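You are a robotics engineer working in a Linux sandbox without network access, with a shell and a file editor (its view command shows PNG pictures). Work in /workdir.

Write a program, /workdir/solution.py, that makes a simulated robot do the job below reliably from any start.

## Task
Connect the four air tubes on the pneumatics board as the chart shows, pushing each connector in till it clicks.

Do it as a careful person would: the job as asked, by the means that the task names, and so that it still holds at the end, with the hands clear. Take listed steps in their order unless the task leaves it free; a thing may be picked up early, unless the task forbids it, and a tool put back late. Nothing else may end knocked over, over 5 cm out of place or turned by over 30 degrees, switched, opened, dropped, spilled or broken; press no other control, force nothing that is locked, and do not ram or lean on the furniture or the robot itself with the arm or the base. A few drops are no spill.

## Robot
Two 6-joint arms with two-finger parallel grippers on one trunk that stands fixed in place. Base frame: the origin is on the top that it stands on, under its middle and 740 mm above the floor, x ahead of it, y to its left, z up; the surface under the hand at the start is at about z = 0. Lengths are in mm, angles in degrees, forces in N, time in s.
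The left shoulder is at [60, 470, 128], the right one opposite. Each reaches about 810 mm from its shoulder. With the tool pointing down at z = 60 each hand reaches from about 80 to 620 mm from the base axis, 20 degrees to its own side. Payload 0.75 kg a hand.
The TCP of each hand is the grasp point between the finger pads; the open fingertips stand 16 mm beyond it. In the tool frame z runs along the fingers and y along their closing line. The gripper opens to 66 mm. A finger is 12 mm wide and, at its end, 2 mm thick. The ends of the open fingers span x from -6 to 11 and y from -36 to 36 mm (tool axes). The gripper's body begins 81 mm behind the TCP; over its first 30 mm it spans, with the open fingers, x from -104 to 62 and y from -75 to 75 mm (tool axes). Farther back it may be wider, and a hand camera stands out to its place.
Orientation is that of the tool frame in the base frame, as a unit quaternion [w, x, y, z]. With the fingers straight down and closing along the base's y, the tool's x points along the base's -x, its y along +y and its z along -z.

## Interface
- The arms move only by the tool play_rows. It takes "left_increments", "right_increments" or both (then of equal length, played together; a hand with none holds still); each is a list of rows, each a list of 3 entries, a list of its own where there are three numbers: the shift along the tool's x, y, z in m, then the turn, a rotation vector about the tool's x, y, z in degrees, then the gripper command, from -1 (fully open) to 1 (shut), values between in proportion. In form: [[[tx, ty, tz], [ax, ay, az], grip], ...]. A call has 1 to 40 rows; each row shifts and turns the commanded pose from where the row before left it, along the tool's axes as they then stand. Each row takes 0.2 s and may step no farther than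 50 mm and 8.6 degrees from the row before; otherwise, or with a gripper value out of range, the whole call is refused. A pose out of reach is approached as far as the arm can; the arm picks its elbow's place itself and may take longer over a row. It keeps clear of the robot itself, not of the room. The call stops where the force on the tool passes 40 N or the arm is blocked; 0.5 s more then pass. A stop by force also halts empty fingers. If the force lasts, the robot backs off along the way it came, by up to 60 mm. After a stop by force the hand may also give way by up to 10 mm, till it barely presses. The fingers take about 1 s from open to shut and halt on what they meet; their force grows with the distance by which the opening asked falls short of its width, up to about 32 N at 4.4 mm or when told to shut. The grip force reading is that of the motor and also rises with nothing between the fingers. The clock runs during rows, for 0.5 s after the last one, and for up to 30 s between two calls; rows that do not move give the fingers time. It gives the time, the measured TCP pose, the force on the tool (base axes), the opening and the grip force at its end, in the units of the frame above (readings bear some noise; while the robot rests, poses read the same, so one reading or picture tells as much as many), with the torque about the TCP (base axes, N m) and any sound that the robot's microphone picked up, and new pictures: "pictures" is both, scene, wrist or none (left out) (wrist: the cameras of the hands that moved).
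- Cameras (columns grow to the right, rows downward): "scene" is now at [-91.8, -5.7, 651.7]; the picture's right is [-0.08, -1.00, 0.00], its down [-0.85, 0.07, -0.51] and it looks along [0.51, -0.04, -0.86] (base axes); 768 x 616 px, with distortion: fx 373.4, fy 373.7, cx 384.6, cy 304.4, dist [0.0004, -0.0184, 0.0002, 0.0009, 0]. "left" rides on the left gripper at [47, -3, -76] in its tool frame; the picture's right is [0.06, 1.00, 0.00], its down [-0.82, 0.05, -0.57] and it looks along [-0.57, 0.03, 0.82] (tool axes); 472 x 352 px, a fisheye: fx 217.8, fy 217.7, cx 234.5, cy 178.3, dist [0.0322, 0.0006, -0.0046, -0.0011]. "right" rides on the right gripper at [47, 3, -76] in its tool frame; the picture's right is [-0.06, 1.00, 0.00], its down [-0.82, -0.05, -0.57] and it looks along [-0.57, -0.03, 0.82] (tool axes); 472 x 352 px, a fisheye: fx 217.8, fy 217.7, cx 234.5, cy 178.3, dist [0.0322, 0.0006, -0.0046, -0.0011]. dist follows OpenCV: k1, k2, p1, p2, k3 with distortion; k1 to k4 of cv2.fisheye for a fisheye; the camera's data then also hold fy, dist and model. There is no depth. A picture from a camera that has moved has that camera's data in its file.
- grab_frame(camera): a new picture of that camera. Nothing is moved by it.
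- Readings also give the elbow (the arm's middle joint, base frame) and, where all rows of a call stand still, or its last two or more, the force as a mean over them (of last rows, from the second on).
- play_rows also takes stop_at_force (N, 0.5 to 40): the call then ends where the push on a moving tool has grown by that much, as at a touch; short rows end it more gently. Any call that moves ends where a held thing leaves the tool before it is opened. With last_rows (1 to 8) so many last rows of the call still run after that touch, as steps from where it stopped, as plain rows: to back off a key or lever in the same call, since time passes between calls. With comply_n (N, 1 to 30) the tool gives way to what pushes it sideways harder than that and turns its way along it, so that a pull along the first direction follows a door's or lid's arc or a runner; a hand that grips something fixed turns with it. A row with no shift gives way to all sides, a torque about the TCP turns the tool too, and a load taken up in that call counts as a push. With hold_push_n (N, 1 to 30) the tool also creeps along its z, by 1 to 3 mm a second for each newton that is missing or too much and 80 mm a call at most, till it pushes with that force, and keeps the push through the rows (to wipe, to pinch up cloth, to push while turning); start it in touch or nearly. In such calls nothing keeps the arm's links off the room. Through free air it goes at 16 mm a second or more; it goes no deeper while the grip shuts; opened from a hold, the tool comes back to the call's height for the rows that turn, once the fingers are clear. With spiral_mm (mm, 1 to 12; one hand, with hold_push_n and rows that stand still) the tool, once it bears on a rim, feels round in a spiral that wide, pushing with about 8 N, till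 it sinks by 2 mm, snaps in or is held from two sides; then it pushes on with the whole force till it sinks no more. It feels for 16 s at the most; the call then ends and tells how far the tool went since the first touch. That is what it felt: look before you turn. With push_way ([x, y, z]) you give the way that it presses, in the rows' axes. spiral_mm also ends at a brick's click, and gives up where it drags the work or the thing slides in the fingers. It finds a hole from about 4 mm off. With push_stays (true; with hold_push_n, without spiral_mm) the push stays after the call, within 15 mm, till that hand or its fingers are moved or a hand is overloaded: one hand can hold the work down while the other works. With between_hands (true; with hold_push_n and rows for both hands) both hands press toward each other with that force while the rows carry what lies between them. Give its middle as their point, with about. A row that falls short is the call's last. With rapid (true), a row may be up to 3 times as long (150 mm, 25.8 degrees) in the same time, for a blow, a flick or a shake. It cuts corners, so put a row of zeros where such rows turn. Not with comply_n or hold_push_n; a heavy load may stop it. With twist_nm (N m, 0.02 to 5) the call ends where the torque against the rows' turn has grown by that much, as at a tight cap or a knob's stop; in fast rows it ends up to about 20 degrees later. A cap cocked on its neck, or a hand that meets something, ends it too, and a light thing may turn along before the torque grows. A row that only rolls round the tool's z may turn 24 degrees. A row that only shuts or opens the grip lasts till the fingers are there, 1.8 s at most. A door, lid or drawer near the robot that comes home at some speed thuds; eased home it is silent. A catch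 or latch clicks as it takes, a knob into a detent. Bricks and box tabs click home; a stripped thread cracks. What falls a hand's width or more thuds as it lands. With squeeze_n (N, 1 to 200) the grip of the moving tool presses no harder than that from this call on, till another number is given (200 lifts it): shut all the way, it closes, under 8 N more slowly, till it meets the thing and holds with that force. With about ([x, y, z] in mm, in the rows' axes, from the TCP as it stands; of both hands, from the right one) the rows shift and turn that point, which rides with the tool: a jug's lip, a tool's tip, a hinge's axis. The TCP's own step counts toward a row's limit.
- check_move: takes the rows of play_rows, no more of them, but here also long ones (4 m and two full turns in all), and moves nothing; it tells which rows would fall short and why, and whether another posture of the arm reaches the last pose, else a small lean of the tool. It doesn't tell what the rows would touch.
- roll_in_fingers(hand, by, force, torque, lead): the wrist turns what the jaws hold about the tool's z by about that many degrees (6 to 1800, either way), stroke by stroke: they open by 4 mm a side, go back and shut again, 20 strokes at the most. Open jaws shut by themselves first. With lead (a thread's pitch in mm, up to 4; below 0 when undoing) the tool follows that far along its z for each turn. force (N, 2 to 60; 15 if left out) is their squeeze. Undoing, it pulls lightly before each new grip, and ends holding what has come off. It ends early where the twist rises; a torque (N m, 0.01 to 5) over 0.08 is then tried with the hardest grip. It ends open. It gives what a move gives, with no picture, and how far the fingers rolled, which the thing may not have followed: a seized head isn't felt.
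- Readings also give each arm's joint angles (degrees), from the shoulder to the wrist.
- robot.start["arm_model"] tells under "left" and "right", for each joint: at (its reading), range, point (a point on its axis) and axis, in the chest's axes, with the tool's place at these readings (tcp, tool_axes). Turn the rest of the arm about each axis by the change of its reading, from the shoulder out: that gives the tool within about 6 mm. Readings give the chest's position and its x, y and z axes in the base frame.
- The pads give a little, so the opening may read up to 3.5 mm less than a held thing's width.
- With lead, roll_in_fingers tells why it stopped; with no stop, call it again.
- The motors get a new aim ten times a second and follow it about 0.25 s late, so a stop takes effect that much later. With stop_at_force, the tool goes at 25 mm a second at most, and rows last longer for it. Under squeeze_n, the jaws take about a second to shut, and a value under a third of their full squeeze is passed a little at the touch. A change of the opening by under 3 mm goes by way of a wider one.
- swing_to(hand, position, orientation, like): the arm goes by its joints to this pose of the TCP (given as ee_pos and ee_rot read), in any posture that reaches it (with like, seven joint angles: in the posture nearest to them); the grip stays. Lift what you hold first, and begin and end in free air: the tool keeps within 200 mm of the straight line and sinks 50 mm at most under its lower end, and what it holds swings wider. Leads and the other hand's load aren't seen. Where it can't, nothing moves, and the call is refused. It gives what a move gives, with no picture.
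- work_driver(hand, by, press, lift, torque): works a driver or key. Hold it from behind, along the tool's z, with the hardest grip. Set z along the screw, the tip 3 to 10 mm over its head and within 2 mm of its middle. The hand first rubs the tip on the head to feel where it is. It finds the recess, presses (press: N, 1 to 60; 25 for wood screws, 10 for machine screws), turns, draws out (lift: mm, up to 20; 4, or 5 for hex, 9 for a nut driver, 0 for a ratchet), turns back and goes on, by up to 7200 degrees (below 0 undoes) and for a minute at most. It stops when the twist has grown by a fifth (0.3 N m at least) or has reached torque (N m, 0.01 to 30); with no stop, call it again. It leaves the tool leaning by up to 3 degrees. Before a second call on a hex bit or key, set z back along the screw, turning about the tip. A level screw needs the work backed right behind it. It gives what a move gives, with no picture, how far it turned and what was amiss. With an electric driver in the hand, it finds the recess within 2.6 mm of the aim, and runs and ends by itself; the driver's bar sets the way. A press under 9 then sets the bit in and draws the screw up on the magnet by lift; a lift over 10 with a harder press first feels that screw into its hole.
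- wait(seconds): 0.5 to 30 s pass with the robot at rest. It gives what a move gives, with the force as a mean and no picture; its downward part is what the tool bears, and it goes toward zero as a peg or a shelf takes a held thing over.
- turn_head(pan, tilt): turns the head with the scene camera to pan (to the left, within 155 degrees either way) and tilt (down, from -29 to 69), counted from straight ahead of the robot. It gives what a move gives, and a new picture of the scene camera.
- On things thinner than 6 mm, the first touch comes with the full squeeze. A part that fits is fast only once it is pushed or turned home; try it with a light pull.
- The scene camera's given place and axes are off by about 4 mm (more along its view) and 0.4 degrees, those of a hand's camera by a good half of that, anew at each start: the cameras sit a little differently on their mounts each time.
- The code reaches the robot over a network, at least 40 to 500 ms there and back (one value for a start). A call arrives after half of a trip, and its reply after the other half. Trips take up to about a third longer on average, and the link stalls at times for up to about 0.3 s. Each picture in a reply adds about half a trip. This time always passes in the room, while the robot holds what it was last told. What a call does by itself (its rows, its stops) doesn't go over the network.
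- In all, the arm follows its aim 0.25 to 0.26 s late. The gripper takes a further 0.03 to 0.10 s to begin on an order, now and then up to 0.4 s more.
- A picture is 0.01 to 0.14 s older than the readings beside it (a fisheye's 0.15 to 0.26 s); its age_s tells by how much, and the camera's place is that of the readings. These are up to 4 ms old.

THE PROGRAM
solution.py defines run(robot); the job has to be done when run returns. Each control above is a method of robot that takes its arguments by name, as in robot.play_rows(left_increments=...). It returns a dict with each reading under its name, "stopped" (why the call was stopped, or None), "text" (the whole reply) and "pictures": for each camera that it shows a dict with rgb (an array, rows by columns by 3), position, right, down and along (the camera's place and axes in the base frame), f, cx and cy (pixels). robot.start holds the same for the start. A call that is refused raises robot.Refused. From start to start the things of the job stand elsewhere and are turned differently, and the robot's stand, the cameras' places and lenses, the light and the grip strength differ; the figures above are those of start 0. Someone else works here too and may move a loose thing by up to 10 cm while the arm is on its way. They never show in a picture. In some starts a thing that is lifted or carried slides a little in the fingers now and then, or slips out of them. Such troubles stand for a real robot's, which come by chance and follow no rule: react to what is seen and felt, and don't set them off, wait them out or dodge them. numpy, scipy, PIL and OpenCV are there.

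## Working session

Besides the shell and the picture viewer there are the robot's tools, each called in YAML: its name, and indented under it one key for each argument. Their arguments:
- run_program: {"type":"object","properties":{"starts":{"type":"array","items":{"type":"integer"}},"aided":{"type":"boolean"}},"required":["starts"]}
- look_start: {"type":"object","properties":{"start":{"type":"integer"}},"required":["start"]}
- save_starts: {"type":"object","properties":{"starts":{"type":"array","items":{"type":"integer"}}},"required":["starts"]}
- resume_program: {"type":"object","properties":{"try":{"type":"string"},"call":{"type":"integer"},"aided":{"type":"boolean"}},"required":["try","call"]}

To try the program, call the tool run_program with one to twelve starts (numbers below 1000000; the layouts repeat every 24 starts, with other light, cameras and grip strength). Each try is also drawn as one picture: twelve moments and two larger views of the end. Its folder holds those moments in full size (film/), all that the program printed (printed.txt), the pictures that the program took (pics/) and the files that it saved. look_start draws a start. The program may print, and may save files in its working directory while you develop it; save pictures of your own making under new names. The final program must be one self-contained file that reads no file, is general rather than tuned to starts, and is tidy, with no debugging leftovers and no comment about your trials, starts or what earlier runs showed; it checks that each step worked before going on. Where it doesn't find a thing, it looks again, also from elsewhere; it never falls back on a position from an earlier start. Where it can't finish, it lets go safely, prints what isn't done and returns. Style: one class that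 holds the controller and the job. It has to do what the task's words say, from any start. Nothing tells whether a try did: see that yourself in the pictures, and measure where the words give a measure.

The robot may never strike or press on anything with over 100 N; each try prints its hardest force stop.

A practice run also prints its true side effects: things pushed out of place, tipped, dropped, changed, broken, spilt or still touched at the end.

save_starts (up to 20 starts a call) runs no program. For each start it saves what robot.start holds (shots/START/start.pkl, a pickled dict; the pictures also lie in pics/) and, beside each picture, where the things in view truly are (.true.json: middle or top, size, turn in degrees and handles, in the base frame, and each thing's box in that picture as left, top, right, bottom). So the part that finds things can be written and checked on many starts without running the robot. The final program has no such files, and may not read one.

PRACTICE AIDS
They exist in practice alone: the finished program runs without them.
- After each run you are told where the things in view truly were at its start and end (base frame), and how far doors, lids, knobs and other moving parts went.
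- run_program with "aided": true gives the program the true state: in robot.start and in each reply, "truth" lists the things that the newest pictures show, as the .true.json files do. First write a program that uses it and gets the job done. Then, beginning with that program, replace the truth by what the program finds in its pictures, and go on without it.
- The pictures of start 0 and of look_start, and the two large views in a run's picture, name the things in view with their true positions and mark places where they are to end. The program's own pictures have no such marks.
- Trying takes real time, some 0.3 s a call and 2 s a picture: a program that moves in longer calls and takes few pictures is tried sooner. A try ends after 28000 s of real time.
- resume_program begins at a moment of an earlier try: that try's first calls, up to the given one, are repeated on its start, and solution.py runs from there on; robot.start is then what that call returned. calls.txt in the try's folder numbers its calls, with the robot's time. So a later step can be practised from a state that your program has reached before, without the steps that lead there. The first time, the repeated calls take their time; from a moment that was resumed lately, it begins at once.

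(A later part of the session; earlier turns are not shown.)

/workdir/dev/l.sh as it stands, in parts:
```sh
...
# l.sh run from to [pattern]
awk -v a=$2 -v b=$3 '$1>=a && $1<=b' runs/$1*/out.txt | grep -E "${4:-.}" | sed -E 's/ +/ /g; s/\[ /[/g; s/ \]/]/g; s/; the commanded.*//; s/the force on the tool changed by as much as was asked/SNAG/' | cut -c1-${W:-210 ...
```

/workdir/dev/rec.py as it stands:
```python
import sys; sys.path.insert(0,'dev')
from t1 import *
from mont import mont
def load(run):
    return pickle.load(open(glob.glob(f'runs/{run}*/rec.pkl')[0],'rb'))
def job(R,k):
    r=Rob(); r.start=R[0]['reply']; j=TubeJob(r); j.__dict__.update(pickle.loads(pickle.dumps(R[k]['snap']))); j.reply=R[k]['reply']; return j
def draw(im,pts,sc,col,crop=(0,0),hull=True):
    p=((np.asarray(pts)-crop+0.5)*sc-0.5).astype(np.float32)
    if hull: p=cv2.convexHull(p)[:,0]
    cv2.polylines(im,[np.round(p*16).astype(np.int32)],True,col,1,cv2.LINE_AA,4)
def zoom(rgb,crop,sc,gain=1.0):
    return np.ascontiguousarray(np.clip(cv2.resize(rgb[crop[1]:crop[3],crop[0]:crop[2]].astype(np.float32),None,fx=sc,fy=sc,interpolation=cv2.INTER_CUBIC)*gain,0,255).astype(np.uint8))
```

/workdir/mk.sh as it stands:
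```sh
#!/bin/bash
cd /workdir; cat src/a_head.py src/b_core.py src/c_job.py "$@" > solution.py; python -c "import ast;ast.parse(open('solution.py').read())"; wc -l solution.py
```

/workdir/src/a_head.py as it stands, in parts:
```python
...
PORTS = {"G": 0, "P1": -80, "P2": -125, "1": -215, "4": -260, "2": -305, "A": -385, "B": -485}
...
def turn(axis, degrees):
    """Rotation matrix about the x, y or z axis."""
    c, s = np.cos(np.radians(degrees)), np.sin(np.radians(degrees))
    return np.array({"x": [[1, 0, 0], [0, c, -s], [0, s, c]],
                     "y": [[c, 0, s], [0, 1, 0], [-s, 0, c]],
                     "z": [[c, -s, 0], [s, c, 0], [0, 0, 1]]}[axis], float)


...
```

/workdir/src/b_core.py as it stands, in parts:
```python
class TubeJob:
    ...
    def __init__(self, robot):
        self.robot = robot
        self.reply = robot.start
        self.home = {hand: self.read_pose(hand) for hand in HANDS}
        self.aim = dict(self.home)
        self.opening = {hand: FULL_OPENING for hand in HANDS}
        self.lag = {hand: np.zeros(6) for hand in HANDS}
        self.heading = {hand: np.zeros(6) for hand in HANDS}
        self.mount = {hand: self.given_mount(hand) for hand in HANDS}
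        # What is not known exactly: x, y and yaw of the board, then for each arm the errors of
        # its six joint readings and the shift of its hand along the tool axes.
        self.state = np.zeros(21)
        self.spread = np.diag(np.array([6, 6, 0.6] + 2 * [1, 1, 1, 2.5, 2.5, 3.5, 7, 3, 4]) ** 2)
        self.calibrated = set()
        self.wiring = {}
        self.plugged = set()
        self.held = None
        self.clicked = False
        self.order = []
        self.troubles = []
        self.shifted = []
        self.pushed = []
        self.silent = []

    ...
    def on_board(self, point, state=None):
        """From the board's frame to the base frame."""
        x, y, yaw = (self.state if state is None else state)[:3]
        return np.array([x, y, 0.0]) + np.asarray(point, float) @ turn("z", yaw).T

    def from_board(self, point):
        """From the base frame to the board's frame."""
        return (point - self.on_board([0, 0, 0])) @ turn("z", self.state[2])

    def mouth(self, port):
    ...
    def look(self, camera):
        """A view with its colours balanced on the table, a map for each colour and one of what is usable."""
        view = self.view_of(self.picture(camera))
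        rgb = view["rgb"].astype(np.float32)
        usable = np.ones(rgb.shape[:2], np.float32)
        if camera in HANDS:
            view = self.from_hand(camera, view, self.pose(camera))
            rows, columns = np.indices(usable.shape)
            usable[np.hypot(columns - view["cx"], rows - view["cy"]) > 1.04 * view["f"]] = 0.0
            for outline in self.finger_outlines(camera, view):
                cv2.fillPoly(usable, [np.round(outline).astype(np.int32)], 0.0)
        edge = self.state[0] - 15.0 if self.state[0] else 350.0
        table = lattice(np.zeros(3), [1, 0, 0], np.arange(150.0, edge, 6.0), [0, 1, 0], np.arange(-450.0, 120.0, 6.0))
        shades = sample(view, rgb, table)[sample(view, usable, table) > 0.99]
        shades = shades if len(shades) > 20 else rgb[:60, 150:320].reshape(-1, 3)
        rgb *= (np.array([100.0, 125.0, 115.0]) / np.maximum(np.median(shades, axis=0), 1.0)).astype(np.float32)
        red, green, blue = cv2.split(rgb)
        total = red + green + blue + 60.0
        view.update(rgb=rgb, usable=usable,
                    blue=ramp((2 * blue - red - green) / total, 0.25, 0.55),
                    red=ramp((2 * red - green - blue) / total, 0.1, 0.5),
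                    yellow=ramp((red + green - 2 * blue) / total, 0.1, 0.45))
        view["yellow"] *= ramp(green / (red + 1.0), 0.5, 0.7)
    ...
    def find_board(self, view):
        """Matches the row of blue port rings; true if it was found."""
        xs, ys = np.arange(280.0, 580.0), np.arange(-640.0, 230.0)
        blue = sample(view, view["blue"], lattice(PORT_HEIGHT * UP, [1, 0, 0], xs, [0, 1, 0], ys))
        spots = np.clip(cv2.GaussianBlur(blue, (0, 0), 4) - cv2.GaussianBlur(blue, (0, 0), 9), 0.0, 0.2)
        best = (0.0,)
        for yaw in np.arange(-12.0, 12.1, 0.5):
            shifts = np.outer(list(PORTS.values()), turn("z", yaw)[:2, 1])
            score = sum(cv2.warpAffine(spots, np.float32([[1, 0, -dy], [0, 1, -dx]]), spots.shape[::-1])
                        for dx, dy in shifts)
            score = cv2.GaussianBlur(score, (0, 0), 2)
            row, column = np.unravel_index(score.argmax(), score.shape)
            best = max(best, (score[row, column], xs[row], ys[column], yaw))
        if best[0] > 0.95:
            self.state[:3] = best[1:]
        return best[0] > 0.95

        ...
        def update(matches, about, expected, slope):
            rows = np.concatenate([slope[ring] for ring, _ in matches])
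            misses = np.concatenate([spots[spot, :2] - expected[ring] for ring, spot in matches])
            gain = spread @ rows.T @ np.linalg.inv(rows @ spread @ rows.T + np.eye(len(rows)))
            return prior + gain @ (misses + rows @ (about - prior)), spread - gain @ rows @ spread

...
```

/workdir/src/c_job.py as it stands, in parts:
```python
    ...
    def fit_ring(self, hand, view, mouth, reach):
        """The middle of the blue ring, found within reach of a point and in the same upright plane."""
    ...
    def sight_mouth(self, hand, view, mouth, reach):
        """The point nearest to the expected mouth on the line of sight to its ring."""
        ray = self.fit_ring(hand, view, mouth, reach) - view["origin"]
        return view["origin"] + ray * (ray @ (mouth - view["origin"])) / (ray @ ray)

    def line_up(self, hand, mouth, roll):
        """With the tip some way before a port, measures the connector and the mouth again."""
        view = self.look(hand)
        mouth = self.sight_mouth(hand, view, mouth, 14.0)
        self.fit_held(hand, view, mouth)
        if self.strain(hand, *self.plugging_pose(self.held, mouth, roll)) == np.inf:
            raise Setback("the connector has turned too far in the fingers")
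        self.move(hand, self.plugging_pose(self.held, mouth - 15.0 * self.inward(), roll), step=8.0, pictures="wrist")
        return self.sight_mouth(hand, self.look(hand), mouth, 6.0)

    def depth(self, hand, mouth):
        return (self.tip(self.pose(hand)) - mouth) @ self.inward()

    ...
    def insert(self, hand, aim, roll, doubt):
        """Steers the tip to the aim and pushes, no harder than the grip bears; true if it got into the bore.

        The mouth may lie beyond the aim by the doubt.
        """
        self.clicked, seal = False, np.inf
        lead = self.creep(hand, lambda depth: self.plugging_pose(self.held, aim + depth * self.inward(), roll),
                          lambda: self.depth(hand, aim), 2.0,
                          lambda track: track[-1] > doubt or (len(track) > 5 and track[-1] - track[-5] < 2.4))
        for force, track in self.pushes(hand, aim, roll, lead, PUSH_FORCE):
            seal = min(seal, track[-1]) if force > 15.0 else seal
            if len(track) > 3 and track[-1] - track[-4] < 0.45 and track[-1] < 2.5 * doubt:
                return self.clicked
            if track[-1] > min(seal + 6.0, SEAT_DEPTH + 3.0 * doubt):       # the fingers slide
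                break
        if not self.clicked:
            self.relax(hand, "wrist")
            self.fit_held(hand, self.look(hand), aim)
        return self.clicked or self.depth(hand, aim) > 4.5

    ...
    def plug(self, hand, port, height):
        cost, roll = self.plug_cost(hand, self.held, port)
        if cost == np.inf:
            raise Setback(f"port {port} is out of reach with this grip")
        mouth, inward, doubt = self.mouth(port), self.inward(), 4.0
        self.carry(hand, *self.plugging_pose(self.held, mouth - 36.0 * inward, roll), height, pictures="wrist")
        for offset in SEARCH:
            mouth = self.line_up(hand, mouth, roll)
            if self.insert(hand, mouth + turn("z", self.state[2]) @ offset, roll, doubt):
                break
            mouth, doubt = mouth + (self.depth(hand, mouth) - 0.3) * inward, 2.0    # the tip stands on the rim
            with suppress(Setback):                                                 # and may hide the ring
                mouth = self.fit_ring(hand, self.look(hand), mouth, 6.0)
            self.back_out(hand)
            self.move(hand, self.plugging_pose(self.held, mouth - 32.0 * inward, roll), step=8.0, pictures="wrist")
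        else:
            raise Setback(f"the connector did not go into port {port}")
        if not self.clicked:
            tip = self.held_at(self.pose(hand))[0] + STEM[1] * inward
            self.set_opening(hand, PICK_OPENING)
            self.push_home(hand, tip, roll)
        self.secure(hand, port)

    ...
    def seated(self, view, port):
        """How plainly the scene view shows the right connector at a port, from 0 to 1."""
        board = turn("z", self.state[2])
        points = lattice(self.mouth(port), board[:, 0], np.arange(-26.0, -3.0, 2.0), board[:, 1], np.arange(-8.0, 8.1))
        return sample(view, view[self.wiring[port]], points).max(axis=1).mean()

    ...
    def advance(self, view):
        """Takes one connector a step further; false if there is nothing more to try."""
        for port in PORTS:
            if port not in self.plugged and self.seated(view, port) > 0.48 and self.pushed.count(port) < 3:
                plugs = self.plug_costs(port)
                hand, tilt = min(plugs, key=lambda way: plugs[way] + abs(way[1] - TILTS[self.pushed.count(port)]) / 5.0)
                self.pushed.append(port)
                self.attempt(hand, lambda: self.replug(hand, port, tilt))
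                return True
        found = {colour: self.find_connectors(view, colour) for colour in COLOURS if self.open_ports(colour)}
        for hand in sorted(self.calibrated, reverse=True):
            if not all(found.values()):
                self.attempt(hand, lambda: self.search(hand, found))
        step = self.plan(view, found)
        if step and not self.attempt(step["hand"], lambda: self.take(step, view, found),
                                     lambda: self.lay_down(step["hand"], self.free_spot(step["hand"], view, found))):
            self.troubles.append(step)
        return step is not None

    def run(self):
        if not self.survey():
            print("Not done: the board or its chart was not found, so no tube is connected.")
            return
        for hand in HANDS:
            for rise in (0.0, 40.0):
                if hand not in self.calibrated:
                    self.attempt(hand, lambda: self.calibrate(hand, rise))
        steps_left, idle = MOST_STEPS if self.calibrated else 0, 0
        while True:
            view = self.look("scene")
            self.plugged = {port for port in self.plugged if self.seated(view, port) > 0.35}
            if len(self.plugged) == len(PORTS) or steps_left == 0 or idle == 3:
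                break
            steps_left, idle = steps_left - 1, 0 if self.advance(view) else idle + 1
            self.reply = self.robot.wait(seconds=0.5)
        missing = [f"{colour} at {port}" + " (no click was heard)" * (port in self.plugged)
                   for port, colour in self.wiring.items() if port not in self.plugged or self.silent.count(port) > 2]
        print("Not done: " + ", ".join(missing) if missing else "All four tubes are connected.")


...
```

View /workdir/v/m.png

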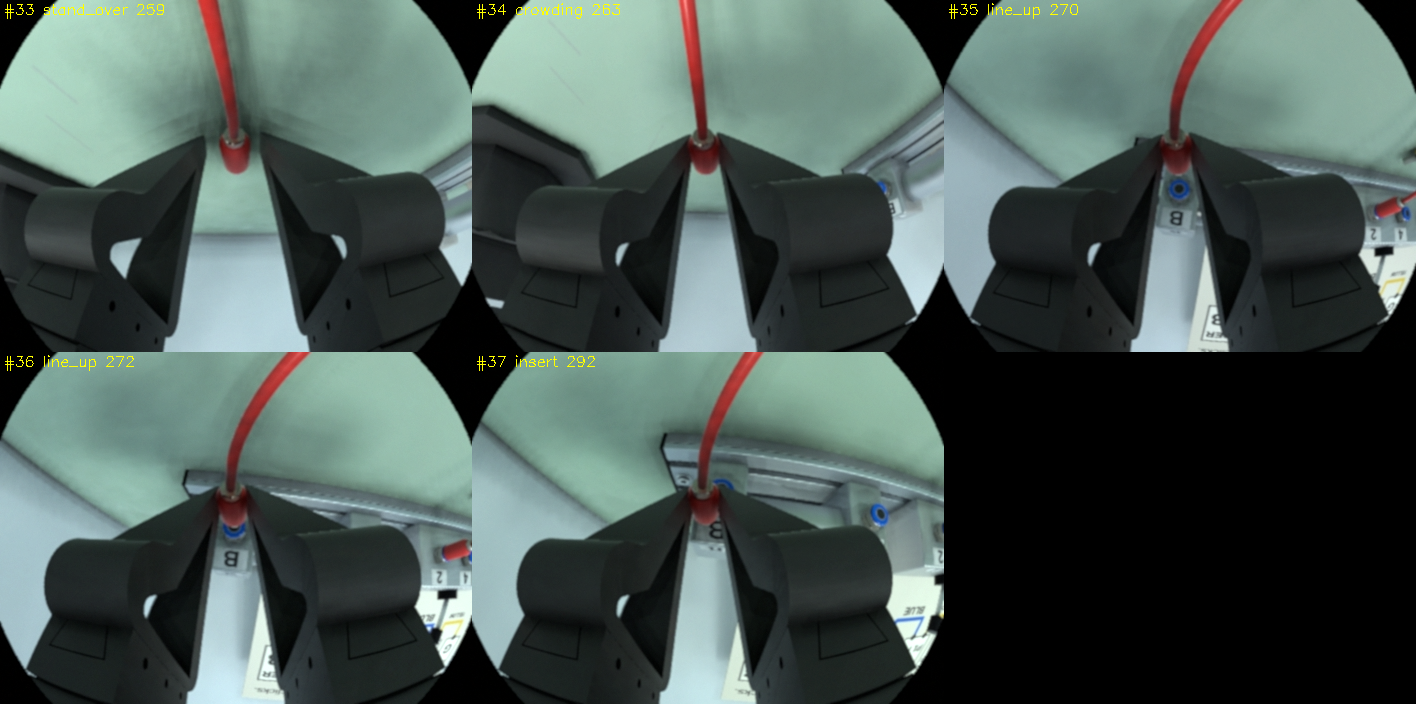

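```bash
cd /workdir && python - <<'E'
s=open('src/c_job.py').read()
def rep(old,new):
    global s
    assert s.count(old)==1,old
    s=s.replace(old,new)
rep('''            if len(track) > 3 and track[-1] - track[-4] < 0.45 and track[-1] < 2.5 * doubt:
                return self.clicked
''','''            stalled = len(track) > 3 and track[-1] - track[-4] < 0.45
            if stalled and (track[-1] < 2.5 * doubt or force < 14.0):       # on the rim, or on the block beside it
                return self.clicked
''')
rep('''            mouth, doubt = mouth + (self.depth(hand, mouth) - 0.3) * inward, 2.0    # the tip stands on the rim
            with suppress(Setback):                                                 # and may hide the ring
                mouth = self.fit_ring(hand, self.look(hand), mouth, 6.0)
''','''            if self.depth(hand, mouth) < 2.5 * doubt:       # the tip stands on the rim, and may hide the ring
                mouth, doubt = mouth + (self.depth(hand, mouth) - 0.3) * inward, 2.0
                with suppress(Setback):
                    mouth = self.fit_ring(hand, self.look(hand), mouth, 6.0)
''')
rep('''        return self.sight_mouth(hand, self.look(hand), mouth, 6.0)
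''','''        with suppress(Setback):     # from so near, the connector may hide the ring
            mouth = self.sight_mouth(hand, self.look(hand), mouth, 6.0)
        return mouth
''')
open('src/c_job.py','w').write(s)
s=open('src/b_core.py').read()
rep('''        self.calibrated = set()
''','''        self.sighted = np.zeros(3)      # x, y and yaw of the board as the scene camera shows it
        self.calibrated = set()
''')
rep('''    def from_board(self, point):
        """From the base frame to the board's frame."""
        return (point - self.on_board([0, 0, 0])) @ turn("z", self.state[2])
''','''    def from_board(self, point, state=None):
        """From the base frame to the board's frame."""
        x, y, yaw = (self.state if state is None else state)[:3]
        return (point - np.array([x, y, 0.0])) @ turn("z", yaw)
''')
rep('''                cv2.fillPoly(usable, [np.round(outline).astype(np.int32)], 0.0)
''','''                cv2.fillPoly(usable, [np.round(outline).astype(np.int32)], 0.0)
        else:       # placed so that it shows the board where the hands have found it
            view.update(origin=self.on_board(self.from_board(view["origin"], self.sighted)),
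                        axes=turn("z", self.state[2] - self.sighted[2]) @ view["axes"])
''')
rep('''            self.state[:3] = best[1:]
''','''            self.state[:3] = self.sighted[:] = best[1:]
''')
open('src/b_core.py','w').write(s)
E
./mk.sh dev/dbg.py; cat > dev/t21.py <<'E'
import sys,glob; sys.path.insert(0,'dev')
from rec import *
for d in sorted(glob.glob('runs/03[0-3]*')):
    R=load(d[5:]); j0=job(R,0); j0.sighted=np.zeros(3); j0.find_board(j0.look('scene')); sg=j0.sighted.copy()
    ks=[k for k,x in enumerate(R) if x['camera']=='scene']
    j=job(R,ks[-1]); j.sighted=j.state[:3].copy(); v=j.look('scene'); a=[j.seated(v,p) for p in PORTS]
    j.sighted=sg; v=j.look('scene'); b=[j.seated(v,p) for p in PORTS]
    j1=job(R,ks[1]); j1.sighted=sg; v=j1.look('scene'); c=[j1.seated(v,p) for p in PORTS]
    print(d[5:],np.round(sg-j.state[:3],1),'old %.2f new'%min(a),np.round(b,2),'empty %.2f'%max(c))
E
python dev/t21.py
```

```text
1499 solution.py
030_start59 [-0.2  5.2 -0.4] old 0.00 new [0.94 0.9  0.85 0.85 0.99 0.   0.99 0.  ] empty 0.35
030_start61 [-1.1  0.   0.6] old 0.74 new [0.92 0.9  0.83 0.81 0.95 0.85 0.99 0.85] empty 0.34
030_start64 [ 3.7 -6.2 -0.3] old 0.71 new [0.89 0.92 0.82 0.83 0.98 0.9  0.93 0.87] empty 0.26
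030_start76 [ 5.1 -9.1  0.4] old 0.57 new [0.92 0.87 0.85 0.84 0.95 0.89 0.98 0.9 ] empty 0.16
030_start82 [ 1.7 -0.4 -0. ] old 0.82 new [0.94 0.92 0.89 0.92 0.99 0.88 0.99 0.9 ] empty 0.34
031_start51 [ 0.5 -2.8  0.3] old 0.79 new [0.9  0.91 0.82 0.85 0.97 0.9  0.99 0.94] empty 0.34
031_start55 [-0.6  0.8  0.1] old 0.89 new [0.89 0.91 0.92 0.87 0.99 0.91 0.97 0.96] empty 0.28
031_start62 [ 1.8 -3.5 -0.1] old 0.74 new [0.84 0.84 0.8  0.82 0.99 0.85 0.96 0.88] empty 0.20
031_start65 [ 2.1  0.3 -0.2] old 0.73 new [0.89 0.85 0.8  0.85 0.96 0.88 0.91 0.91] empty 0.24
031_start71 [-5.9  0.4 -0.2] old 0.84 new [0.89 0.89 0.8  0.82 0.8  0.89 1.   0.89] empty 0.23
031_start83 [ 1.1 -8.4  0.2] old 0.79 new [0.88 0.92 0.89 0.86 0.98 0.91 1.   0.95] empty 0.29
032_start101 [ 4.5 -3.5  0.1] old 0.67 new [0.94 0.93 0.86 0.89 0.98 0.92 0.99 0.87] empty 0.19
032_start102 [3.  2.9 0.5] old 0.67 new [0.9  0.9  0.84 0.86 0.98 0.86 0.93 0.95] empty 0.20
032_start104 [-0.9  1.8 -0.2] old 0.86 new [0.9  0.91 0.81 0.81 0.97 0.85 0.99 0.84] empty 0.21
032_start105 [ 7.  -1.7  0.3] old 0.57 new [0.89 0.91 0.81 0.83 0.88 0.85 0.97 0.91] empty 0.20
032_start97 [ 7.4 -0.8 -0.4] old 0.66 new [0.94 0.9  0.85 0.91 0.94 0.92 0.9  0.91] empty 0.27
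032_start98 [-0.9  1.9  0.9] old 0.72 new [0.89 0.89 0.88 0.88 0.98 0.9  0.97 0.95] empty 0.37
033_start108 [ 8.3  1.7 -0.3] old 0.67 new [0.94 0.94 0.87 0.9  0.99 0.9  0.99 0.96] empty 0.28
033_start111 [ 4.3 -1.7 -0.4] old 0.77 new [0.9  0.91 0.87 0.88 0.94 0.91 0.93 0.88] empty 0.20
033_start115 [-2.5 -0.2  0.5] old 0.84 new [0.89 0.88 0.83 0.8  0.94 0.86 0.94 0.93] empty 0.23
033_start116 [ 7.4  6.2 -0.1] old 0.60 new [0.9  0.9  0.9  0.88 0.98 0.95 0.98 0.95] empty 0.39
033_start117 [ 2.4 -6.4  0.5] old 0.69 new [0.94 0.94 0.9  0.88 1.   0.88 0.93 0.89] empty 0.19
033_start118 [ 2.2 -0.  -0.2] old 0.78 new [0.93 0.94 0.86 0.84 0.93 0.88 0.91 0.85] empty 0.09
033_start120 [14.4  4.7  0.2] old 0.38 new [0.87 0.9  0.84 0.83 0.96 0.86 0.99 0.92] empty 0.24
033_start124 [ 7.8  5.8 -0. ] old 0.62 new [0.95 0.94 0.88 0.89 0.96 0.94 0.94 0.89] empty 0.15
```

```bash
cd /workdir && sed -i 's/self.seated(view, port) > 0.48 and/self.seated(view, port) > 0.55 and/; s/if self.seated(view, port) > 0.35}/if self.seated(view, port) > 0.5}/' src/c_job.py && ./mk.sh dev/dbg.py; grep -h NOTE runs/0[23]*/out.txt | sed -E 's/^ *[0-9.]+ NOTE //; s/(yellow|blue|red|black) //; s/port \w+/port/; s/\(opening.*//; s/row [0-9]+//; s/; the commanded.*//; s/left|right//g' | cut -c1-90 | sort | uniq -c | sort -rn; grep -E "not where|not seen plainly|get round" runs/0[23]*/out.txt | cut -c6-100
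```

```text
1499 solution.py
    290 connector clicked into port
    123 connector laid down at a better place
     28 the  arm stopped: stopped in  ( hand): the arm was blocked (upper arm on something outside
     18 the  arm stopped: stopped in  ( hand): the arm was blocked
     12 the connector is not where it was seen
      9 the  fingers do not hold the connector 
      6 the connector is in its port did not click
      5 the port not seen
      5 the  arm stopped: stopped in  ( hand): the held thing  the tool
      4 the fingers did not get round the connector
      1 the connector is not seen plainly
      1 the connector is not seen in the fingers
      1 the  arm stopped: stopped in  ( hand): the force on the tool passed its limit at 58 N (the
      1 connector is pushed into port
020_start28/out.txt: 546.5 NOTE the fingers did not get round the connector
020_start28/out.txt: 759.6 NOTE the fingers did not get round the connector
020_start28/out.txt: 966.4 NOTE the blue connector is not where it was seen
020_start28/out.txt:1072.4 NOTE the blue connector is not where it was seen
020_start28/out.txt:1120.8 NOTE the blue connector is not where it was seen
020_start34/out.txt: 409.9 NOTE the fingers did not get round the connector
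020_start34/out.txt: 951.3 NOTE the blue connector is not where it was seen
020_start34/out.txt: 996.3 NOTE the blue connector is not where it was seen
020_start34/out.txt:1041.0 NOTE the blue connector is not where it was seen
020_start34/out.txt:1085.9 NOTE the blue connector is not where it was seen
020_start34/out.txt:1114.8 NOTE the blue connector is not where it was seen
020_start34/out.txt:1143.1 NOTE the blue connector is not where it was seen
020_start45/out.txt:1001.9 NOTE the black connector is not where it was seen
030_start59/out.txt: 476.6 NOTE the red connector is not where it was seen
030_start59/out.txt: 652.3 NOTE the red connector is not where it was seen
030_start59/out.txt:1002.0 NOTE the red connector is not seen plainly
032_start98/out.txt: 756.4 NOTE the fingers did not get round the connector
```

run_program:
  starts: [123,127,130,131,133,134,136,137,138,143]

```text
start 123: the program ran to its end; ended at 769 s after 448 calls; force stops 0; side effects: none; picture: runs/034_start123/film.png
truly, at the start (base frame, mm): yellow air tube middle [331.0, -250.0, 3.0]; yellow connector middle [441.0, -247.0, 7.0], turned -112.0 degrees; yellow connector middle [421.0, -297.0, 7.0], turned -112.0 degrees; blue air tube middle [335.0, 18.0, 3.0]; blue connector middle [431.0, 64.0, 7.0], turned -79.0 degrees; blue connector middle [441.0, 11.0, 7.0], turned -79.0 degrees; black air tube middle [191.0, -309.0, 3.0]; black connector middle [282.0, -253.0, 7.0], turned -73.0 degrees; black connector middle [298.0, -304.0, 7.0], turned -73.0 degrees; red air tube middle [313.0, -149.0, 3.0]; red connector middle [396.0, -83.0, 7.0], turned -66.0 degrees; red connector middle [418.0, -132.0, 7.0], turned -66.0 degrees; seal plate middle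 [270.0, 458.0, 12.0], turned -90.0 degrees; seal plate middle [270.0, 520.0, 12.0], turned -90.0 degrees; seal plate middle [270.0, 396.0, 12.0], turned -90.0 degrees; seal rest middle [270.0, 520.0, 5.0], turned -90.0 degrees
truly, at the end (base frame, mm): yellow air tube middle [366.0, 2.0, 21.0]; yellow connector middle [464.0, 55.0, 42.0], turned -90.0 degrees; yellow connector middle [464.0, -25.0, 42.0], turned -90.0 degrees; blue air tube middle [365.0, -119.0, 22.0]; blue connector middle [465.0, -70.0, 42.0], turned -89.0 degrees; blue connector middle [465.0, -160.0, 42.0], turned -90.0 degrees; black air tube middle [367.0, -267.0, 21.0]; black connector middle [465.0, -205.0, 42.0], turned -90.0 degrees; black connector middle [464.0, -330.0, 42.0], turned -90.0 degrees; red air tube middle [372.0, -340.0, 23.0]; red connector middle [465.0, -250.0, 42.0], turned -90.0 degrees; red connector middle [464.0, -430.0, 42.0], turned -90.0 degrees; seal plate middle [270.0, 458.0, 12.0], turned -90.0 degrees; seal plate middle [270.0, 520.0, 12.0], turned -90.0 degrees; seal plate middle [270.0, 396.0, 12.0], turned -90.0 degrees; seal rest middle [270.0, 520.0, 5.0], turned -90.0 degrees
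[  76.0 s] blue connector laid down at a better place
[ 122.8 s] blue connector laid down at a better place
[ 212.1 s] yellow connector clicked into port P1
[ 282.4 s] yellow connector clicked into port G
[ 388.8 s] black connector clicked into port A
[ 454.9 s] black connector clicked into port 4
[ 535.9 s] red connector clicked into port 2
[ 608.9 s] red connector clicked into port B
[ 690.1 s] blue connector clicked into port 1
[ 761.9 s] blue connector clicked into port P2
All four tubes are connected.

start 127: the program ran to its end; ended at 725 s after 488 calls; force stops 0; side effects: none; picture: runs/034_start127/film.png
truly, at the start (base frame, mm): yellow air tube middle [305.0, -208.0, 3.0]; yellow connector middle [395.0, -162.0, 7.0], turned -78.0 degrees; yellow connector middle [405.0, -215.0, 7.0], turned -78.0 degrees; blue air tube middle [220.0, 65.0, 3.0]; blue connector middle [316.0, 110.0, 7.0], turned -79.0 degrees; blue connector middle [326.0, 57.0, 7.0], turned -79.0 degrees; black air tube middle [133.0, -243.0, 3.0]; black connector middle [235.0, -214.0, 7.0], turned -89.0 degrees; black connector middle [237.0, -268.0, 7.0], turned -89.0 degrees; red air tube middle [258.0, -91.0, 3.0]; red connector middle [363.0, -74.0, 7.0], turned -95.0 degrees; red connector middle [359.0, -127.0, 7.0], turned -95.0 degrees; exhaust silencer middle [420.0, 334.0, 32.0], turned -90.0 degrees; valve terminal leaflet middle [587.0, 570.0, 133.0], turned -90.0 degrees; solenoid coil middle [341.0, 352.0, 14.0], turned -90.0 degrees; exhaust silencer middle [420.0, 282.0, 32.0], turned -90.0 degrees
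truly, at the end (base frame, mm): yellow air tube middle [319.0, 66.0, 22.0]; yellow connector middle [414.0, 105.0, 42.0], turned -90.0 degrees; yellow connector middle [414.0, 25.0, 42.0], turned -90.0 degrees; blue air tube middle [315.0, -67.0, 23.0]; blue connector middle [415.0, -20.0, 42.0], turned -89.0 degrees; blue connector middle [415.0, -110.0, 42.0], turned -90.0 degrees; black air tube middle [317.0, -218.0, 22.0]; black connector middle [415.0, -155.0, 42.0], turned -89.0 degrees; black connector middle [415.0, -280.0, 42.0], turned -90.0 degrees; red air tube middle [323.0, -289.0, 22.0]; red connector middle [415.0, -200.0, 42.0], turned -90.0 degrees; red connector middle [415.0, -380.0, 42.0], turned -91.0 degrees; exhaust silencer middle [420.0, 334.0, 32.0], turned -90.0 degrees; valve terminal leaflet middle [587.0, 570.0, 133.0], turned -90.0 degrees; solenoid coil middle [341.0, 352.0, 14.0], turned -90.0 degrees; exhaust silencer middle [420.0, 282.0, 32.0], turned -90.0 degrees
[  67.6 s] blue connector laid down at a better place
[ 112.8 s] blue connector laid down at a better place
[ 158.5 s] yellow connector laid down at a better place
[ 230.5 s] red connector clicked into port 2
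[ 291.6 s] red connector clicked into port B
[ 386.6 s] yellow connector clicked into port G
[ 451.8 s] yellow connector clicked into port P1
[ 524.9 s] blue connector clicked into port 1
[ 589.2 s] blue connector clicked into port P2
[ 661.6 s] black connector clicked into port A
[ 720.9 s] black connector clicked into port 4
All four tubes are connected.

start 130: the program ran to its end; ended at 759 s after 496 calls; force stops 0; side effects: none; picture: runs/034_start130/film.png
truly, at the start (base frame, mm): yellow air tube middle [270.0, -290.0, 3.0]; yellow connector middle [362.0, -236.0, 7.0], turned -74.0 degrees; yellow connector middle [377.0, -287.0, 7.0], turned -74.0 degrees; blue air tube middle [154.0, -92.0, 3.0]; blue connector middle [254.0, -55.0, 7.0], turned -85.0 degrees; blue connector middle [259.0, -109.0, 7.0], turned -85.0 degrees; black air tube middle [308.0, -497.0, 3.0]; black connector middle [374.0, -413.0, 7.0], turned -53.0 degrees; black connector middle [407.0, -456.0, 7.0], turned -53.0 degrees; red air tube middle [285.0, -22.0, 3.0]; red connector middle [389.0, -42.0, 7.0], turned -116.0 degrees; red connector middle [366.0, -91.0, 7.0], turned -116.0 degrees; valve terminal leaflet middle [587.0, 520.0, 133.0], turned -90.0 degrees; exhaust silencer middle [420.0, 284.0, 32.0], turned -90.0 degrees; solenoid coil middle [341.0, 302.0, 14.0], turned -90.0 degrees; seal plate middle [220.0, 458.0, 12.0], turned -90.0 degrees
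truly, at the end (base frame, mm): yellow air tube middle [314.0, 17.0, 23.0]; yellow connector middle [414.0, 55.0, 42.0], turned -90.0 degrees; yellow connector middle [414.0, -25.0, 42.0], turned -90.0 degrees; blue air tube middle [315.0, -116.0, 22.0]; blue connector middle [415.0, -70.0, 42.0], turned -90.0 degrees; blue connector middle [414.0, -160.0, 42.0], turned -90.0 degrees; black air tube middle [317.0, -270.0, 21.0]; black connector middle [414.0, -205.0, 42.0], turned -90.0 degrees; black connector middle [414.0, -330.0, 42.0], turned -91.0 degrees; red air tube middle [322.0, -339.0, 25.0]; red connector middle [415.0, -250.0, 42.0], turned -90.0 degrees; red connector middle [414.0, -430.0, 42.0], turned -91.0 degrees; valve terminal leaflet middle [587.0, 520.0, 133.0], turned -90.0 degrees; exhaust silencer middle [420.0, 284.0, 32.0], turned -90.0 degrees; seal plate middle [220.0, 458.0, 12.0], turned -90.0 degrees; solenoid coil middle [341.0, 302.0, 14.0], turned -90.0 degrees
[  72.3 s] red connector laid down at a better place
[ 152.1 s] yellow connector clicked into port P1
[ 196.9 s] red connector laid down at a better place
[ 208.9 s] the left arm stopped: out of reach
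[ 224.2 s] the left arm stopped: out of reach
[ 238.5 s] the left arm stopped: out of reach
[ 254.1 s] the left arm stopped: out of reach
[ 328.9 s] yellow connector clicked into port G
[ 418.9 s] black connector clicked into port A
[ 477.1 s] black connector clicked into port 4
[ 556.2 s] red connector clicked into port 2
[ 616.6 s] red connector clicked into port B
[ 690.2 s] blue connector clicked into port 1
[ 754.5 s] blue connector clicked into port P2
All four tubes are connected.

start 131: the program ran to its end; ended at 753 s after 545 calls; force stops 0; side effects: none; picture: runs/034_start131/film.png
truly, at the start (base frame, mm): yellow air tube middle [212.0, -203.0, 3.0]; yellow connector middle [303.0, -146.0, 7.0], turned -72.0 degrees; yellow connector middle [319.0, -197.0, 7.0], turned -72.0 degrees; blue air tube middle [168.0, 66.0, 3.0]; blue connector middle [272.0, 40.0, 7.0], turned -119.0 degrees; blue connector middle [246.0, -7.0, 7.0], turned -119.0 degrees; black air tube middle [244.0, -291.0, 3.0]; black connector middle [345.0, -256.0, 7.0], turned -86.0 degrees; black connector middle [349.0, -310.0, 7.0], turned -86.0 degrees; red air tube middle [304.0, -15.0, 3.0]; red connector middle [392.0, 52.0, 7.0], turned -89.0 degrees; red connector middle [393.0, -1.0, 7.0], turned -89.0 degrees; seal plate middle [220.0, 446.0, 12.0], turned -90.0 degrees; seal plate middle [220.0, 508.0, 12.0], turned -90.0 degrees; solenoid coil middle [269.0, 352.0, 14.0], turned -90.0 degrees; solenoid coil middle [341.0, 352.0, 14.0], turned -90.0 degrees
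truly, at the end (base frame, mm): yellow air tube middle [314.0, 67.0, 23.0]; yellow connector middle [414.0, 105.0, 42.0], turned -90.0 degrees; yellow connector middle [415.0, 25.0, 42.0], turned -90.0 degrees; blue air tube middle [315.0, -66.0, 22.0]; blue connector middle [415.0, -20.0, 42.0], turned -90.0 degrees; blue connector middle [414.0, -110.0, 42.0], turned -90.0 degrees; black air tube middle [317.0, -218.0, 21.0]; black connector middle [415.0, -155.0, 42.0], turned -91.0 degrees; black connector middle [414.0, -280.0, 42.0], turned -89.0 degrees; red air tube middle [325.0, -302.0, 23.0]; red connector middle [415.0, -200.0, 42.0], turned -89.0 degrees; red connector middle [414.0, -380.0, 42.0], turned -91.0 degrees; seal plate middle [220.0, 446.0, 12.0], turned -90.0 degrees; seal plate middle [220.0, 508.0, 12.0], turned -90.0 degrees; solenoid coil middle [269.0, 352.0, 14.0], turned -90.0 degrees; solenoid coil middle [341.0, 352.0, 14.0], turned -90.0 degrees
[  62.9 s] blue connector laid down at a better place
[ 107.3 s] red connector laid down at a better place
[ 147.9 s] yellow connector laid down at a better place
[ 219.4 s] yellow connector clicked into port G
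[ 291.9 s] yellow connector clicked into port P1
[ 399.0 s] black connector clicked into port A
[ 461.1 s] black connector clicked into port 4
[ 532.6 s] red connector clicked into port 2
[ 588.9 s] red connector clicked into port B
[ 672.5 s] blue connector clicked into port 1
[ 748.0 s] blue connector clicked into port P2
All four tubes are connected.

start 133: the program ran to its end; ended at 750 s after 556 calls; force stops 0; side effects: none; picture: runs/034_start133/film.png
truly, at the start (base frame, mm): yellow air tube middle [297.0, -133.0, 9.0]; yellow connector middle [398.0, -158.0, 7.0], turned -118.0 degrees; yellow connector middle [373.0, -206.0, 7.0], turned -118.0 degrees; blue air tube middle [258.0, 52.0, 3.0]; blue connector middle [343.0, 116.0, 7.0], turned -68.0 degrees; blue connector middle [364.0, 66.0, 7.0], turned -68.0 degrees; black air tube middle [214.0, -271.0, 3.0]; black connector middle [317.0, -300.0, 7.0], turned -120.0 degrees; black connector middle [290.0, -346.0, 7.0], turned -120.0 degrees; red air tube middle [236.0, -162.0, 3.0]; red connector middle [312.0, -87.0, 7.0], turned -60.0 degrees; red connector middle [339.0, -134.0, 7.0], turned -60.0 degrees; seal plate middle [220.0, 446.0, 12.0], turned -90.0 degrees; seal plate middle [220.0, 508.0, 12.0], turned -90.0 degrees; solenoid coil middle [269.0, 352.0, 14.0], turned -90.0 degrees; solenoid coil middle [341.0, 352.0, 14.0], turned -90.0 degrees
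truly, at the end (base frame, mm): yellow air tube middle [315.0, 68.0, 25.0]; yellow connector middle [415.0, 105.0, 42.0], turned -90.0 degrees; yellow connector middle [414.0, 25.0, 42.0], turned -90.0 degrees; blue air tube middle [315.0, -67.0, 22.0]; blue connector middle [415.0, -20.0, 42.0], turned -90.0 degrees; blue connector middle [415.0, -110.0, 42.0], turned -90.0 degrees; black air tube middle [317.0, -215.0, 21.0]; black connector middle [415.0, -155.0, 42.0], turned -90.0 degrees; black connector middle [414.0, -280.0, 42.0], turned -91.0 degrees; red air tube middle [322.0, -288.0, 23.0]; red connector middle [415.0, -200.0, 42.0], turned -90.0 degrees; red connector middle [414.0, -380.0, 42.0], turned -90.0 degrees; seal plate middle [220.0, 446.0, 12.0], turned -90.0 degrees; seal plate middle [220.0, 508.0, 12.0], turned -90.0 degrees; solenoid coil middle [269.0, 352.0, 14.0], turned -90.0 degrees; solenoid coil middle [341.0, 352.0, 14.0], turned -90.0 degrees
[  75.7 s] blue connector laid down at a better place
[ 113.2 s] blue connector laid down at a better place
[ 156.2 s] yellow connector laid down at a better place
[ 255.0 s] yellow connector clicked into port G
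[ 330.2 s] yellow connector clicked into port P1
[ 369.2 s] red connector laid down at a better place
[ 436.1 s] black connector clicked into port 4
[ 489.9 s] black connector clicked into port A
[ 560.4 s] red connector clicked into port 2
[ 615.0 s] red connector clicked into port B
[ 684.4 s] blue connector clicked into port 1
[ 745.1 s] blue connector clicked into port P2
All four tubes are connected.

start 134: the program ran to its end; ended at 739 s after 478 calls; force stops 0; side effects: none; picture: runs/034_start134/film.png
truly, at the start (base frame, mm): yellow air tube middle [247.0, -281.0, 3.0]; yellow connector middle [323.0, -207.0, 7.0], turned -61.0 degrees; yellow connector middle [350.0, -254.0, 7.0], turned -61.0 degrees; blue air tube middle [285.0, 19.0, 3.0]; blue connector middle [366.0, 92.0, 7.0], turned -62.0 degrees; blue connector middle [386.0, 42.0, 7.0], turned -61.0 degrees; black air tube middle [301.0, -282.0, 7.0]; black connector middle [405.0, -273.0, 7.0], turned -100.0 degrees; black connector middle [397.0, -325.0, 6.0], turned -100.0 degrees; red air tube middle [209.0, -51.0, 4.0]; red connector middle [309.0, -9.0, 10.0], turned -83.0 degrees; red connector middle [314.0, -78.0, 7.0], turned -89.0 degrees; seal plate middle [220.0, 446.0, 12.0], turned -90.0 degrees; seal plate middle [220.0, 508.0, 12.0], turned -90.0 degrees; solenoid coil middle [269.0, 352.0, 14.0], turned -90.0 degrees; solenoid coil middle [341.0, 352.0, 14.0], turned -90.0 degrees
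truly, at the end (base frame, mm): yellow air tube middle [314.0, 66.0, 23.0]; yellow connector middle [414.0, 105.0, 42.0], turned -90.0 degrees; yellow connector middle [415.0, 25.0, 42.0], turned -90.0 degrees; blue air tube middle [321.0, -48.0, 33.0]; blue connector middle [415.0, -110.0, 42.0], turned -90.0 degrees; blue connector middle [415.0, -20.0, 42.0], turned 90.0 degrees; black air tube middle [318.0, -216.0, 23.0]; black connector middle [415.0, -155.0, 42.0], turned -90.0 degrees; black connector middle [415.0, -280.0, 42.0], turned -90.0 degrees; red air tube middle [323.0, -288.0, 23.0]; red connector middle [415.0, -200.0, 42.0], turned -90.0 degrees; red connector middle [415.0, -380.0, 42.0], turned -91.0 degrees; seal plate middle [220.0, 446.0, 12.0], turned -90.0 degrees; seal plate middle [220.0, 508.0, 12.0], turned -90.0 degrees; solenoid coil middle [269.0, 352.0, 14.0], turned -90.0 degrees; solenoid coil middle [341.0, 352.0, 14.0], turned -90.0 degrees
[  70.8 s] blue connector laid down at a better place
[ 118.4 s] blue connector laid down at a better place
[ 163.9 s] yellow connector laid down at a better place
[ 245.9 s] yellow connector clicked into port G
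[ 309.9 s] yellow connector clicked into port P1
[ 382.6 s] black connector clicked into port A
[ 442.9 s] black connector clicked into port 4
[ 517.7 s] red connector clicked into port 2
[ 577.9 s] red connector clicked into port B
[ 666.9 s] blue connector clicked into port 1
[ 733.8 s] blue connector clicked into port P2
All four tubes are connected.

start 136: the program ran to its end; ended at 884 s after 569 calls; force stops 0; side effects: none; picture: runs/034_start136/film.png
truly, at the start (base frame, mm): yellow air tube middle [242.0, -113.0, 4.0]; yellow connector middle [348.0, -128.0, 7.0], turned -113.0 degrees; yellow connector middle [326.0, -178.0, 6.0], turned -110.0 degrees; blue air tube middle [245.0, 56.0, 3.0]; blue connector middle [351.0, 66.0, 7.0], turned -99.0 degrees; blue connector middle [342.0, 13.0, 7.0], turned -99.0 degrees; black air tube middle [289.0, -239.0, 3.0]; black connector middle [395.0, -250.0, 7.0], turned -111.0 degrees; black connector middle [376.0, -300.0, 7.0], turned -111.0 degrees; red air tube middle [186.0, -91.0, 5.0]; red connector middle [296.0, -85.0, 7.0], turned -94.0 degrees; red connector middle [281.0, -117.0, 6.0], turned -91.0 degrees; exhaust silencer middle [420.0, 334.0, 32.0], turned -90.0 degrees; valve terminal leaflet middle [586.0, 570.0, 133.0], turned -90.0 degrees; solenoid coil middle [341.0, 352.0, 14.0], turned -90.0 degrees; exhaust silencer middle [420.0, 282.0, 32.0], turned -90.0 degrees
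truly, at the end (base frame, mm): yellow air tube middle [318.0, 48.0, 66.0]; yellow connector middle [415.0, 105.0, 42.0], turned -89.0 degrees; yellow connector middle [415.0, 25.0, 42.0], turned -90.0 degrees; blue air tube middle [315.0, -66.0, 22.0]; blue connector middle [415.0, -20.0, 42.0], turned -90.0 degrees; blue connector middle [415.0, -110.0, 42.0], turned -90.0 degrees; black air tube middle [317.0, -224.0, 22.0]; black connector middle [415.0, -155.0, 42.0], turned -89.0 degrees; black connector middle [414.0, -280.0, 42.0], turned -90.0 degrees; red air tube middle [392.0, -281.0, 42.0]; red connector middle [415.0, -200.0, 42.0], turned 89.0 degrees; red connector middle [415.0, -380.0, 42.0], turned 90.0 degrees; exhaust silencer middle [420.0, 334.0, 32.0], turned -90.0 degrees; valve terminal leaflet middle [586.0, 570.0, 133.0], turned -90.0 degrees; solenoid coil middle [341.0, 352.0, 14.0], turned -90.0 degrees; exhaust silencer middle [420.0, 282.0, 32.0], turned -90.0 degrees
[  68.8 s] blue connector laid down at a better place
[ 116.4 s] blue connector laid down at a better place
[ 195.3 s] yellow connector clicked into port G
[ 240.4 s] red connector laid down at a better place
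[ 308.5 s] yellow connector clicked into port P1
[ 405.3 s] black connector clicked into port A
[ 468.3 s] the connector has turned too far in the fingers
[ 572.3 s] black connector clicked into port 4
[ 648.8 s] red connector clicked into port B
[ 715.0 s] red connector clicked into port 2
[ 794.2 s] blue connector clicked into port 1
[ 878.2 s] blue connector clicked into port P2
All four tubes are connected.

start 137: the program ran to its end; ended at 822 s after 492 calls; force stops 0; side effects: none; picture: runs/034_start137/film.png
truly, at the start (base frame, mm): yellow air tube middle [298.0, -222.0, 4.0]; yellow connector middle [395.0, -178.0, 7.0], turned -80.0 degrees; yellow connector middle [404.0, -231.0, 7.0], turned -82.0 degrees; blue air tube middle [217.0, 99.0, 3.0]; blue connector middle [319.0, 131.0, 7.0], turned -87.0 degrees; blue connector middle [321.0, 77.0, 7.0], turned -87.0 degrees; black air tube middle [301.0, -295.0, 4.0]; black connector middle [404.0, -321.0, 6.0], turned -118.0 degrees; black connector middle [378.0, -369.0, 7.0], turned -118.0 degrees; red air tube middle [188.0, -67.0, 3.0]; red connector middle [295.0, -59.0, 7.0], turned -101.0 degrees; red connector middle [285.0, -112.0, 7.0], turned -101.0 degrees; seal plate middle [220.0, 446.0, 12.0], turned -90.0 degrees; seal plate middle [220.0, 508.0, 12.0], turned -90.0 degrees; solenoid coil middle [269.0, 352.0, 14.0], turned -90.0 degrees; solenoid coil middle [341.0, 352.0, 14.0], turned -90.0 degrees
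truly, at the end (base frame, mm): yellow air tube middle [315.0, 62.0, 22.0]; yellow connector middle [414.0, 105.0, 42.0], turned -90.0 degrees; yellow connector middle [415.0, 25.0, 42.0], turned -90.0 degrees; blue air tube middle [315.0, -66.0, 22.0]; blue connector middle [415.0, -20.0, 42.0], turned -90.0 degrees; blue connector middle [414.0, -110.0, 42.0], turned -90.0 degrees; black air tube middle [317.0, -218.0, 24.0]; black connector middle [414.0, -280.0, 42.0], turned 90.0 degrees; black connector middle [415.0, -155.0, 42.0], turned 90.0 degrees; red air tube middle [322.0, -291.0, 22.0]; red connector middle [414.0, -200.0, 42.0], turned -89.0 degrees; red connector middle [414.0, -380.0, 42.0], turned -90.0 degrees; seal plate middle [220.0, 446.0, 12.0], turned -90.0 degrees; seal plate middle [220.0, 508.0, 12.0], turned -90.0 degrees; solenoid coil middle [269.0, 352.0, 14.0], turned -90.0 degrees; solenoid coil middle [341.0, 352.0, 14.0], turned -90.0 degrees
[  74.5 s] blue connector laid down at a better place
[ 134.0 s] blue connector laid down at a better place
[ 187.1 s] yellow connector laid down at a better place
[ 273.9 s] yellow connector clicked into port G
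[ 350.4 s] yellow connector clicked into port P1
[ 449.3 s] red connector clicked into port B
[ 513.9 s] red connector clicked into port 2
[ 595.4 s] blue connector clicked into port 1
[ 668.2 s] blue connector clicked into port P2
[ 748.9 s] black connector clicked into port A
[ 816.7 s] black connector clicked into port 4
All four tubes are connected.

start 138: the program ran to its end; ended at 899 s after 544 calls; force stops 0; side effects: none; picture: runs/034_start138/film.png
truly, at the start (base frame, mm): yellow air tube middle [282.0, -160.0, 8.0]; yellow connector middle [383.0, -132.0, 7.0], turned -87.0 degrees; yellow connector middle [385.0, -186.0, 7.0], turned -87.0 degrees; blue air tube middle [204.0, -3.0, 3.0]; blue connector middle [276.0, 75.0, 7.0], turned -57.0 degrees; blue connector middle [305.0, 30.0, 7.0], turned -57.0 degrees; black air tube middle [187.0, -179.0, 3.0]; black connector middle [291.0, -202.0, 7.0], turned -117.0 degrees; black connector middle [266.0, -250.0, 7.0], turned -117.0 degrees; red air tube middle [191.0, -95.0, 3.0]; red connector middle [297.0, -89.0, 7.0], turned -101.0 degrees; red connector middle [287.0, -142.0, 7.0], turned -101.0 degrees; seal plate middle [220.0, 446.0, 12.0], turned -90.0 degrees; seal plate middle [220.0, 508.0, 12.0], turned -90.0 degrees; solenoid coil middle [269.0, 352.0, 14.0], turned -90.0 degrees; solenoid coil middle [341.0, 352.0, 14.0], turned -90.0 degrees
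truly, at the end (base frame, mm): yellow air tube middle [315.0, 68.0, 26.0]; yellow connector middle [414.0, 105.0, 42.0], turned -90.0 degrees; yellow connector middle [415.0, 25.0, 42.0], turned -91.0 degrees; blue air tube middle [315.0, -67.0, 22.0]; blue connector middle [415.0, -20.0, 42.0], turned -91.0 degrees; blue connector middle [415.0, -110.0, 42.0], turned -90.0 degrees; black air tube middle [317.0, -217.0, 21.0]; black connector middle [415.0, -155.0, 42.0], turned -89.0 degrees; black connector middle [414.0, -280.0, 42.0], turned -90.0 degrees; red air tube middle [323.0, -287.0, 22.0]; red connector middle [414.0, -200.0, 42.0], turned -90.0 degrees; red connector middle [415.0, -380.0, 42.0], turned -90.0 degrees; seal plate middle [220.0, 446.0, 12.0], turned -90.0 degrees; solenoid coil middle [269.0, 352.0, 14.0], turned -90.0 degrees; solenoid coil middle [341.0, 352.0, 14.0], turned -90.0 degrees; exhaust silencer middle [420.0, 334.0, 32.0], turned -90.0 degrees
[  76.0 s] blue connector laid down at a better place
[ 123.3 s] blue connector laid down at a better place
[ 173.4 s] yellow connector laid down at a better place
[ 219.5 s] yellow connector laid down at a better place
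[ 306.3 s] yellow connector clicked into port G
[ 381.1 s] yellow connector clicked into port P1
[ 427.1 s] red connector laid down at a better place
[ 507.8 s] black connector clicked into port A
[ 578.3 s] black connector clicked into port 4
[ 657.6 s] red connector clicked into port 2
[ 727.2 s] red connector clicked into port B
[ 805.9 s] blue connector clicked into port 1
[ 892.3 s] blue connector clicked into port P2
All four tubes are connected.

start 143: the program ran to its end; ended at 886 s after 508 calls; force stops 0; side effects: none; picture: runs/034_start143/film.png
truly, at the start (base frame, mm): yellow air tube middle [293.0, -165.0, 3.0]; yellow connector middle [396.0, -191.0, 7.0], turned -119.0 degrees; yellow connector middle [371.0, -238.0, 7.0], turned -119.0 degrees; blue air tube middle [143.0, -27.0, 3.0]; blue connector middle [246.0, 0.0, 7.0], turned -90.0 degrees; blue connector middle [246.0, -54.0, 7.0], turned -90.0 degrees; black air tube middle [255.0, -393.0, 3.0]; black connector middle [341.0, -330.0, 7.0], turned -68.0 degrees; black connector middle [361.0, -380.0, 7.0], turned -68.0 degrees; red air tube middle [280.0, 54.0, 3.0]; red connector middle [386.0, 40.0, 7.0], turned -112.0 degrees; red connector middle [366.0, -10.0, 7.0], turned -112.0 degrees; exhaust silencer middle [420.0, 334.0, 32.0], turned -90.0 degrees; valve terminal leaflet middle [587.0, 570.0, 133.0], turned -90.0 degrees; solenoid coil middle [341.0, 352.0, 14.0], turned -90.0 degrees; exhaust silencer middle [420.0, 282.0, 32.0], turned -90.0 degrees
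truly, at the end (base frame, mm): yellow air tube middle [314.0, 66.0, 24.0]; yellow connector middle [415.0, 105.0, 42.0], turned -90.0 degrees; yellow connector middle [415.0, 25.0, 42.0], turned -89.0 degrees; blue air tube middle [315.0, -66.0, 22.0]; blue connector middle [415.0, -20.0, 42.0], turned -90.0 degrees; blue connector middle [415.0, -110.0, 42.0], turned -90.0 degrees; black air tube middle [316.0, -219.0, 22.0]; black connector middle [414.0, -155.0, 42.0], turned -90.0 degrees; black connector middle [414.0, -280.0, 42.0], turned -90.0 degrees; red air tube middle [341.0, -292.0, 29.0]; red connector middle [414.0, -380.0, 42.0], turned -90.0 degrees; red connector middle [414.0, -200.0, 42.0], turned -90.0 degrees; exhaust silencer middle [420.0, 334.0, 32.0], turned -90.0 degrees; valve terminal leaflet middle [587.0, 570.0, 133.0], turned -90.0 degrees; solenoid coil middle [341.0, 352.0, 14.0], turned -90.0 degrees; exhaust silencer middle [420.0, 282.0, 32.0], turned -90.0 degrees
[  80.6 s] red connector laid down at a better place
[ 135.2 s] red connector laid down at a better place
[ 186.5 s] yellow connector laid down at a better place
[ 277.0 s] yellow connector clicked into port G
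[ 351.9 s] yellow connector clicked into port P1
[ 465.8 s] black connector clicked into port A
[ 533.2 s] black connector clicked into port 4
[ 623.1 s] red connector clicked into port 2
[ 718.8 s] red connector clicked into port B
[ 805.7 s] blue connector clicked into port 1
[ 878.8 s] blue connector clicked into port P2
All four tubes are connected.
```

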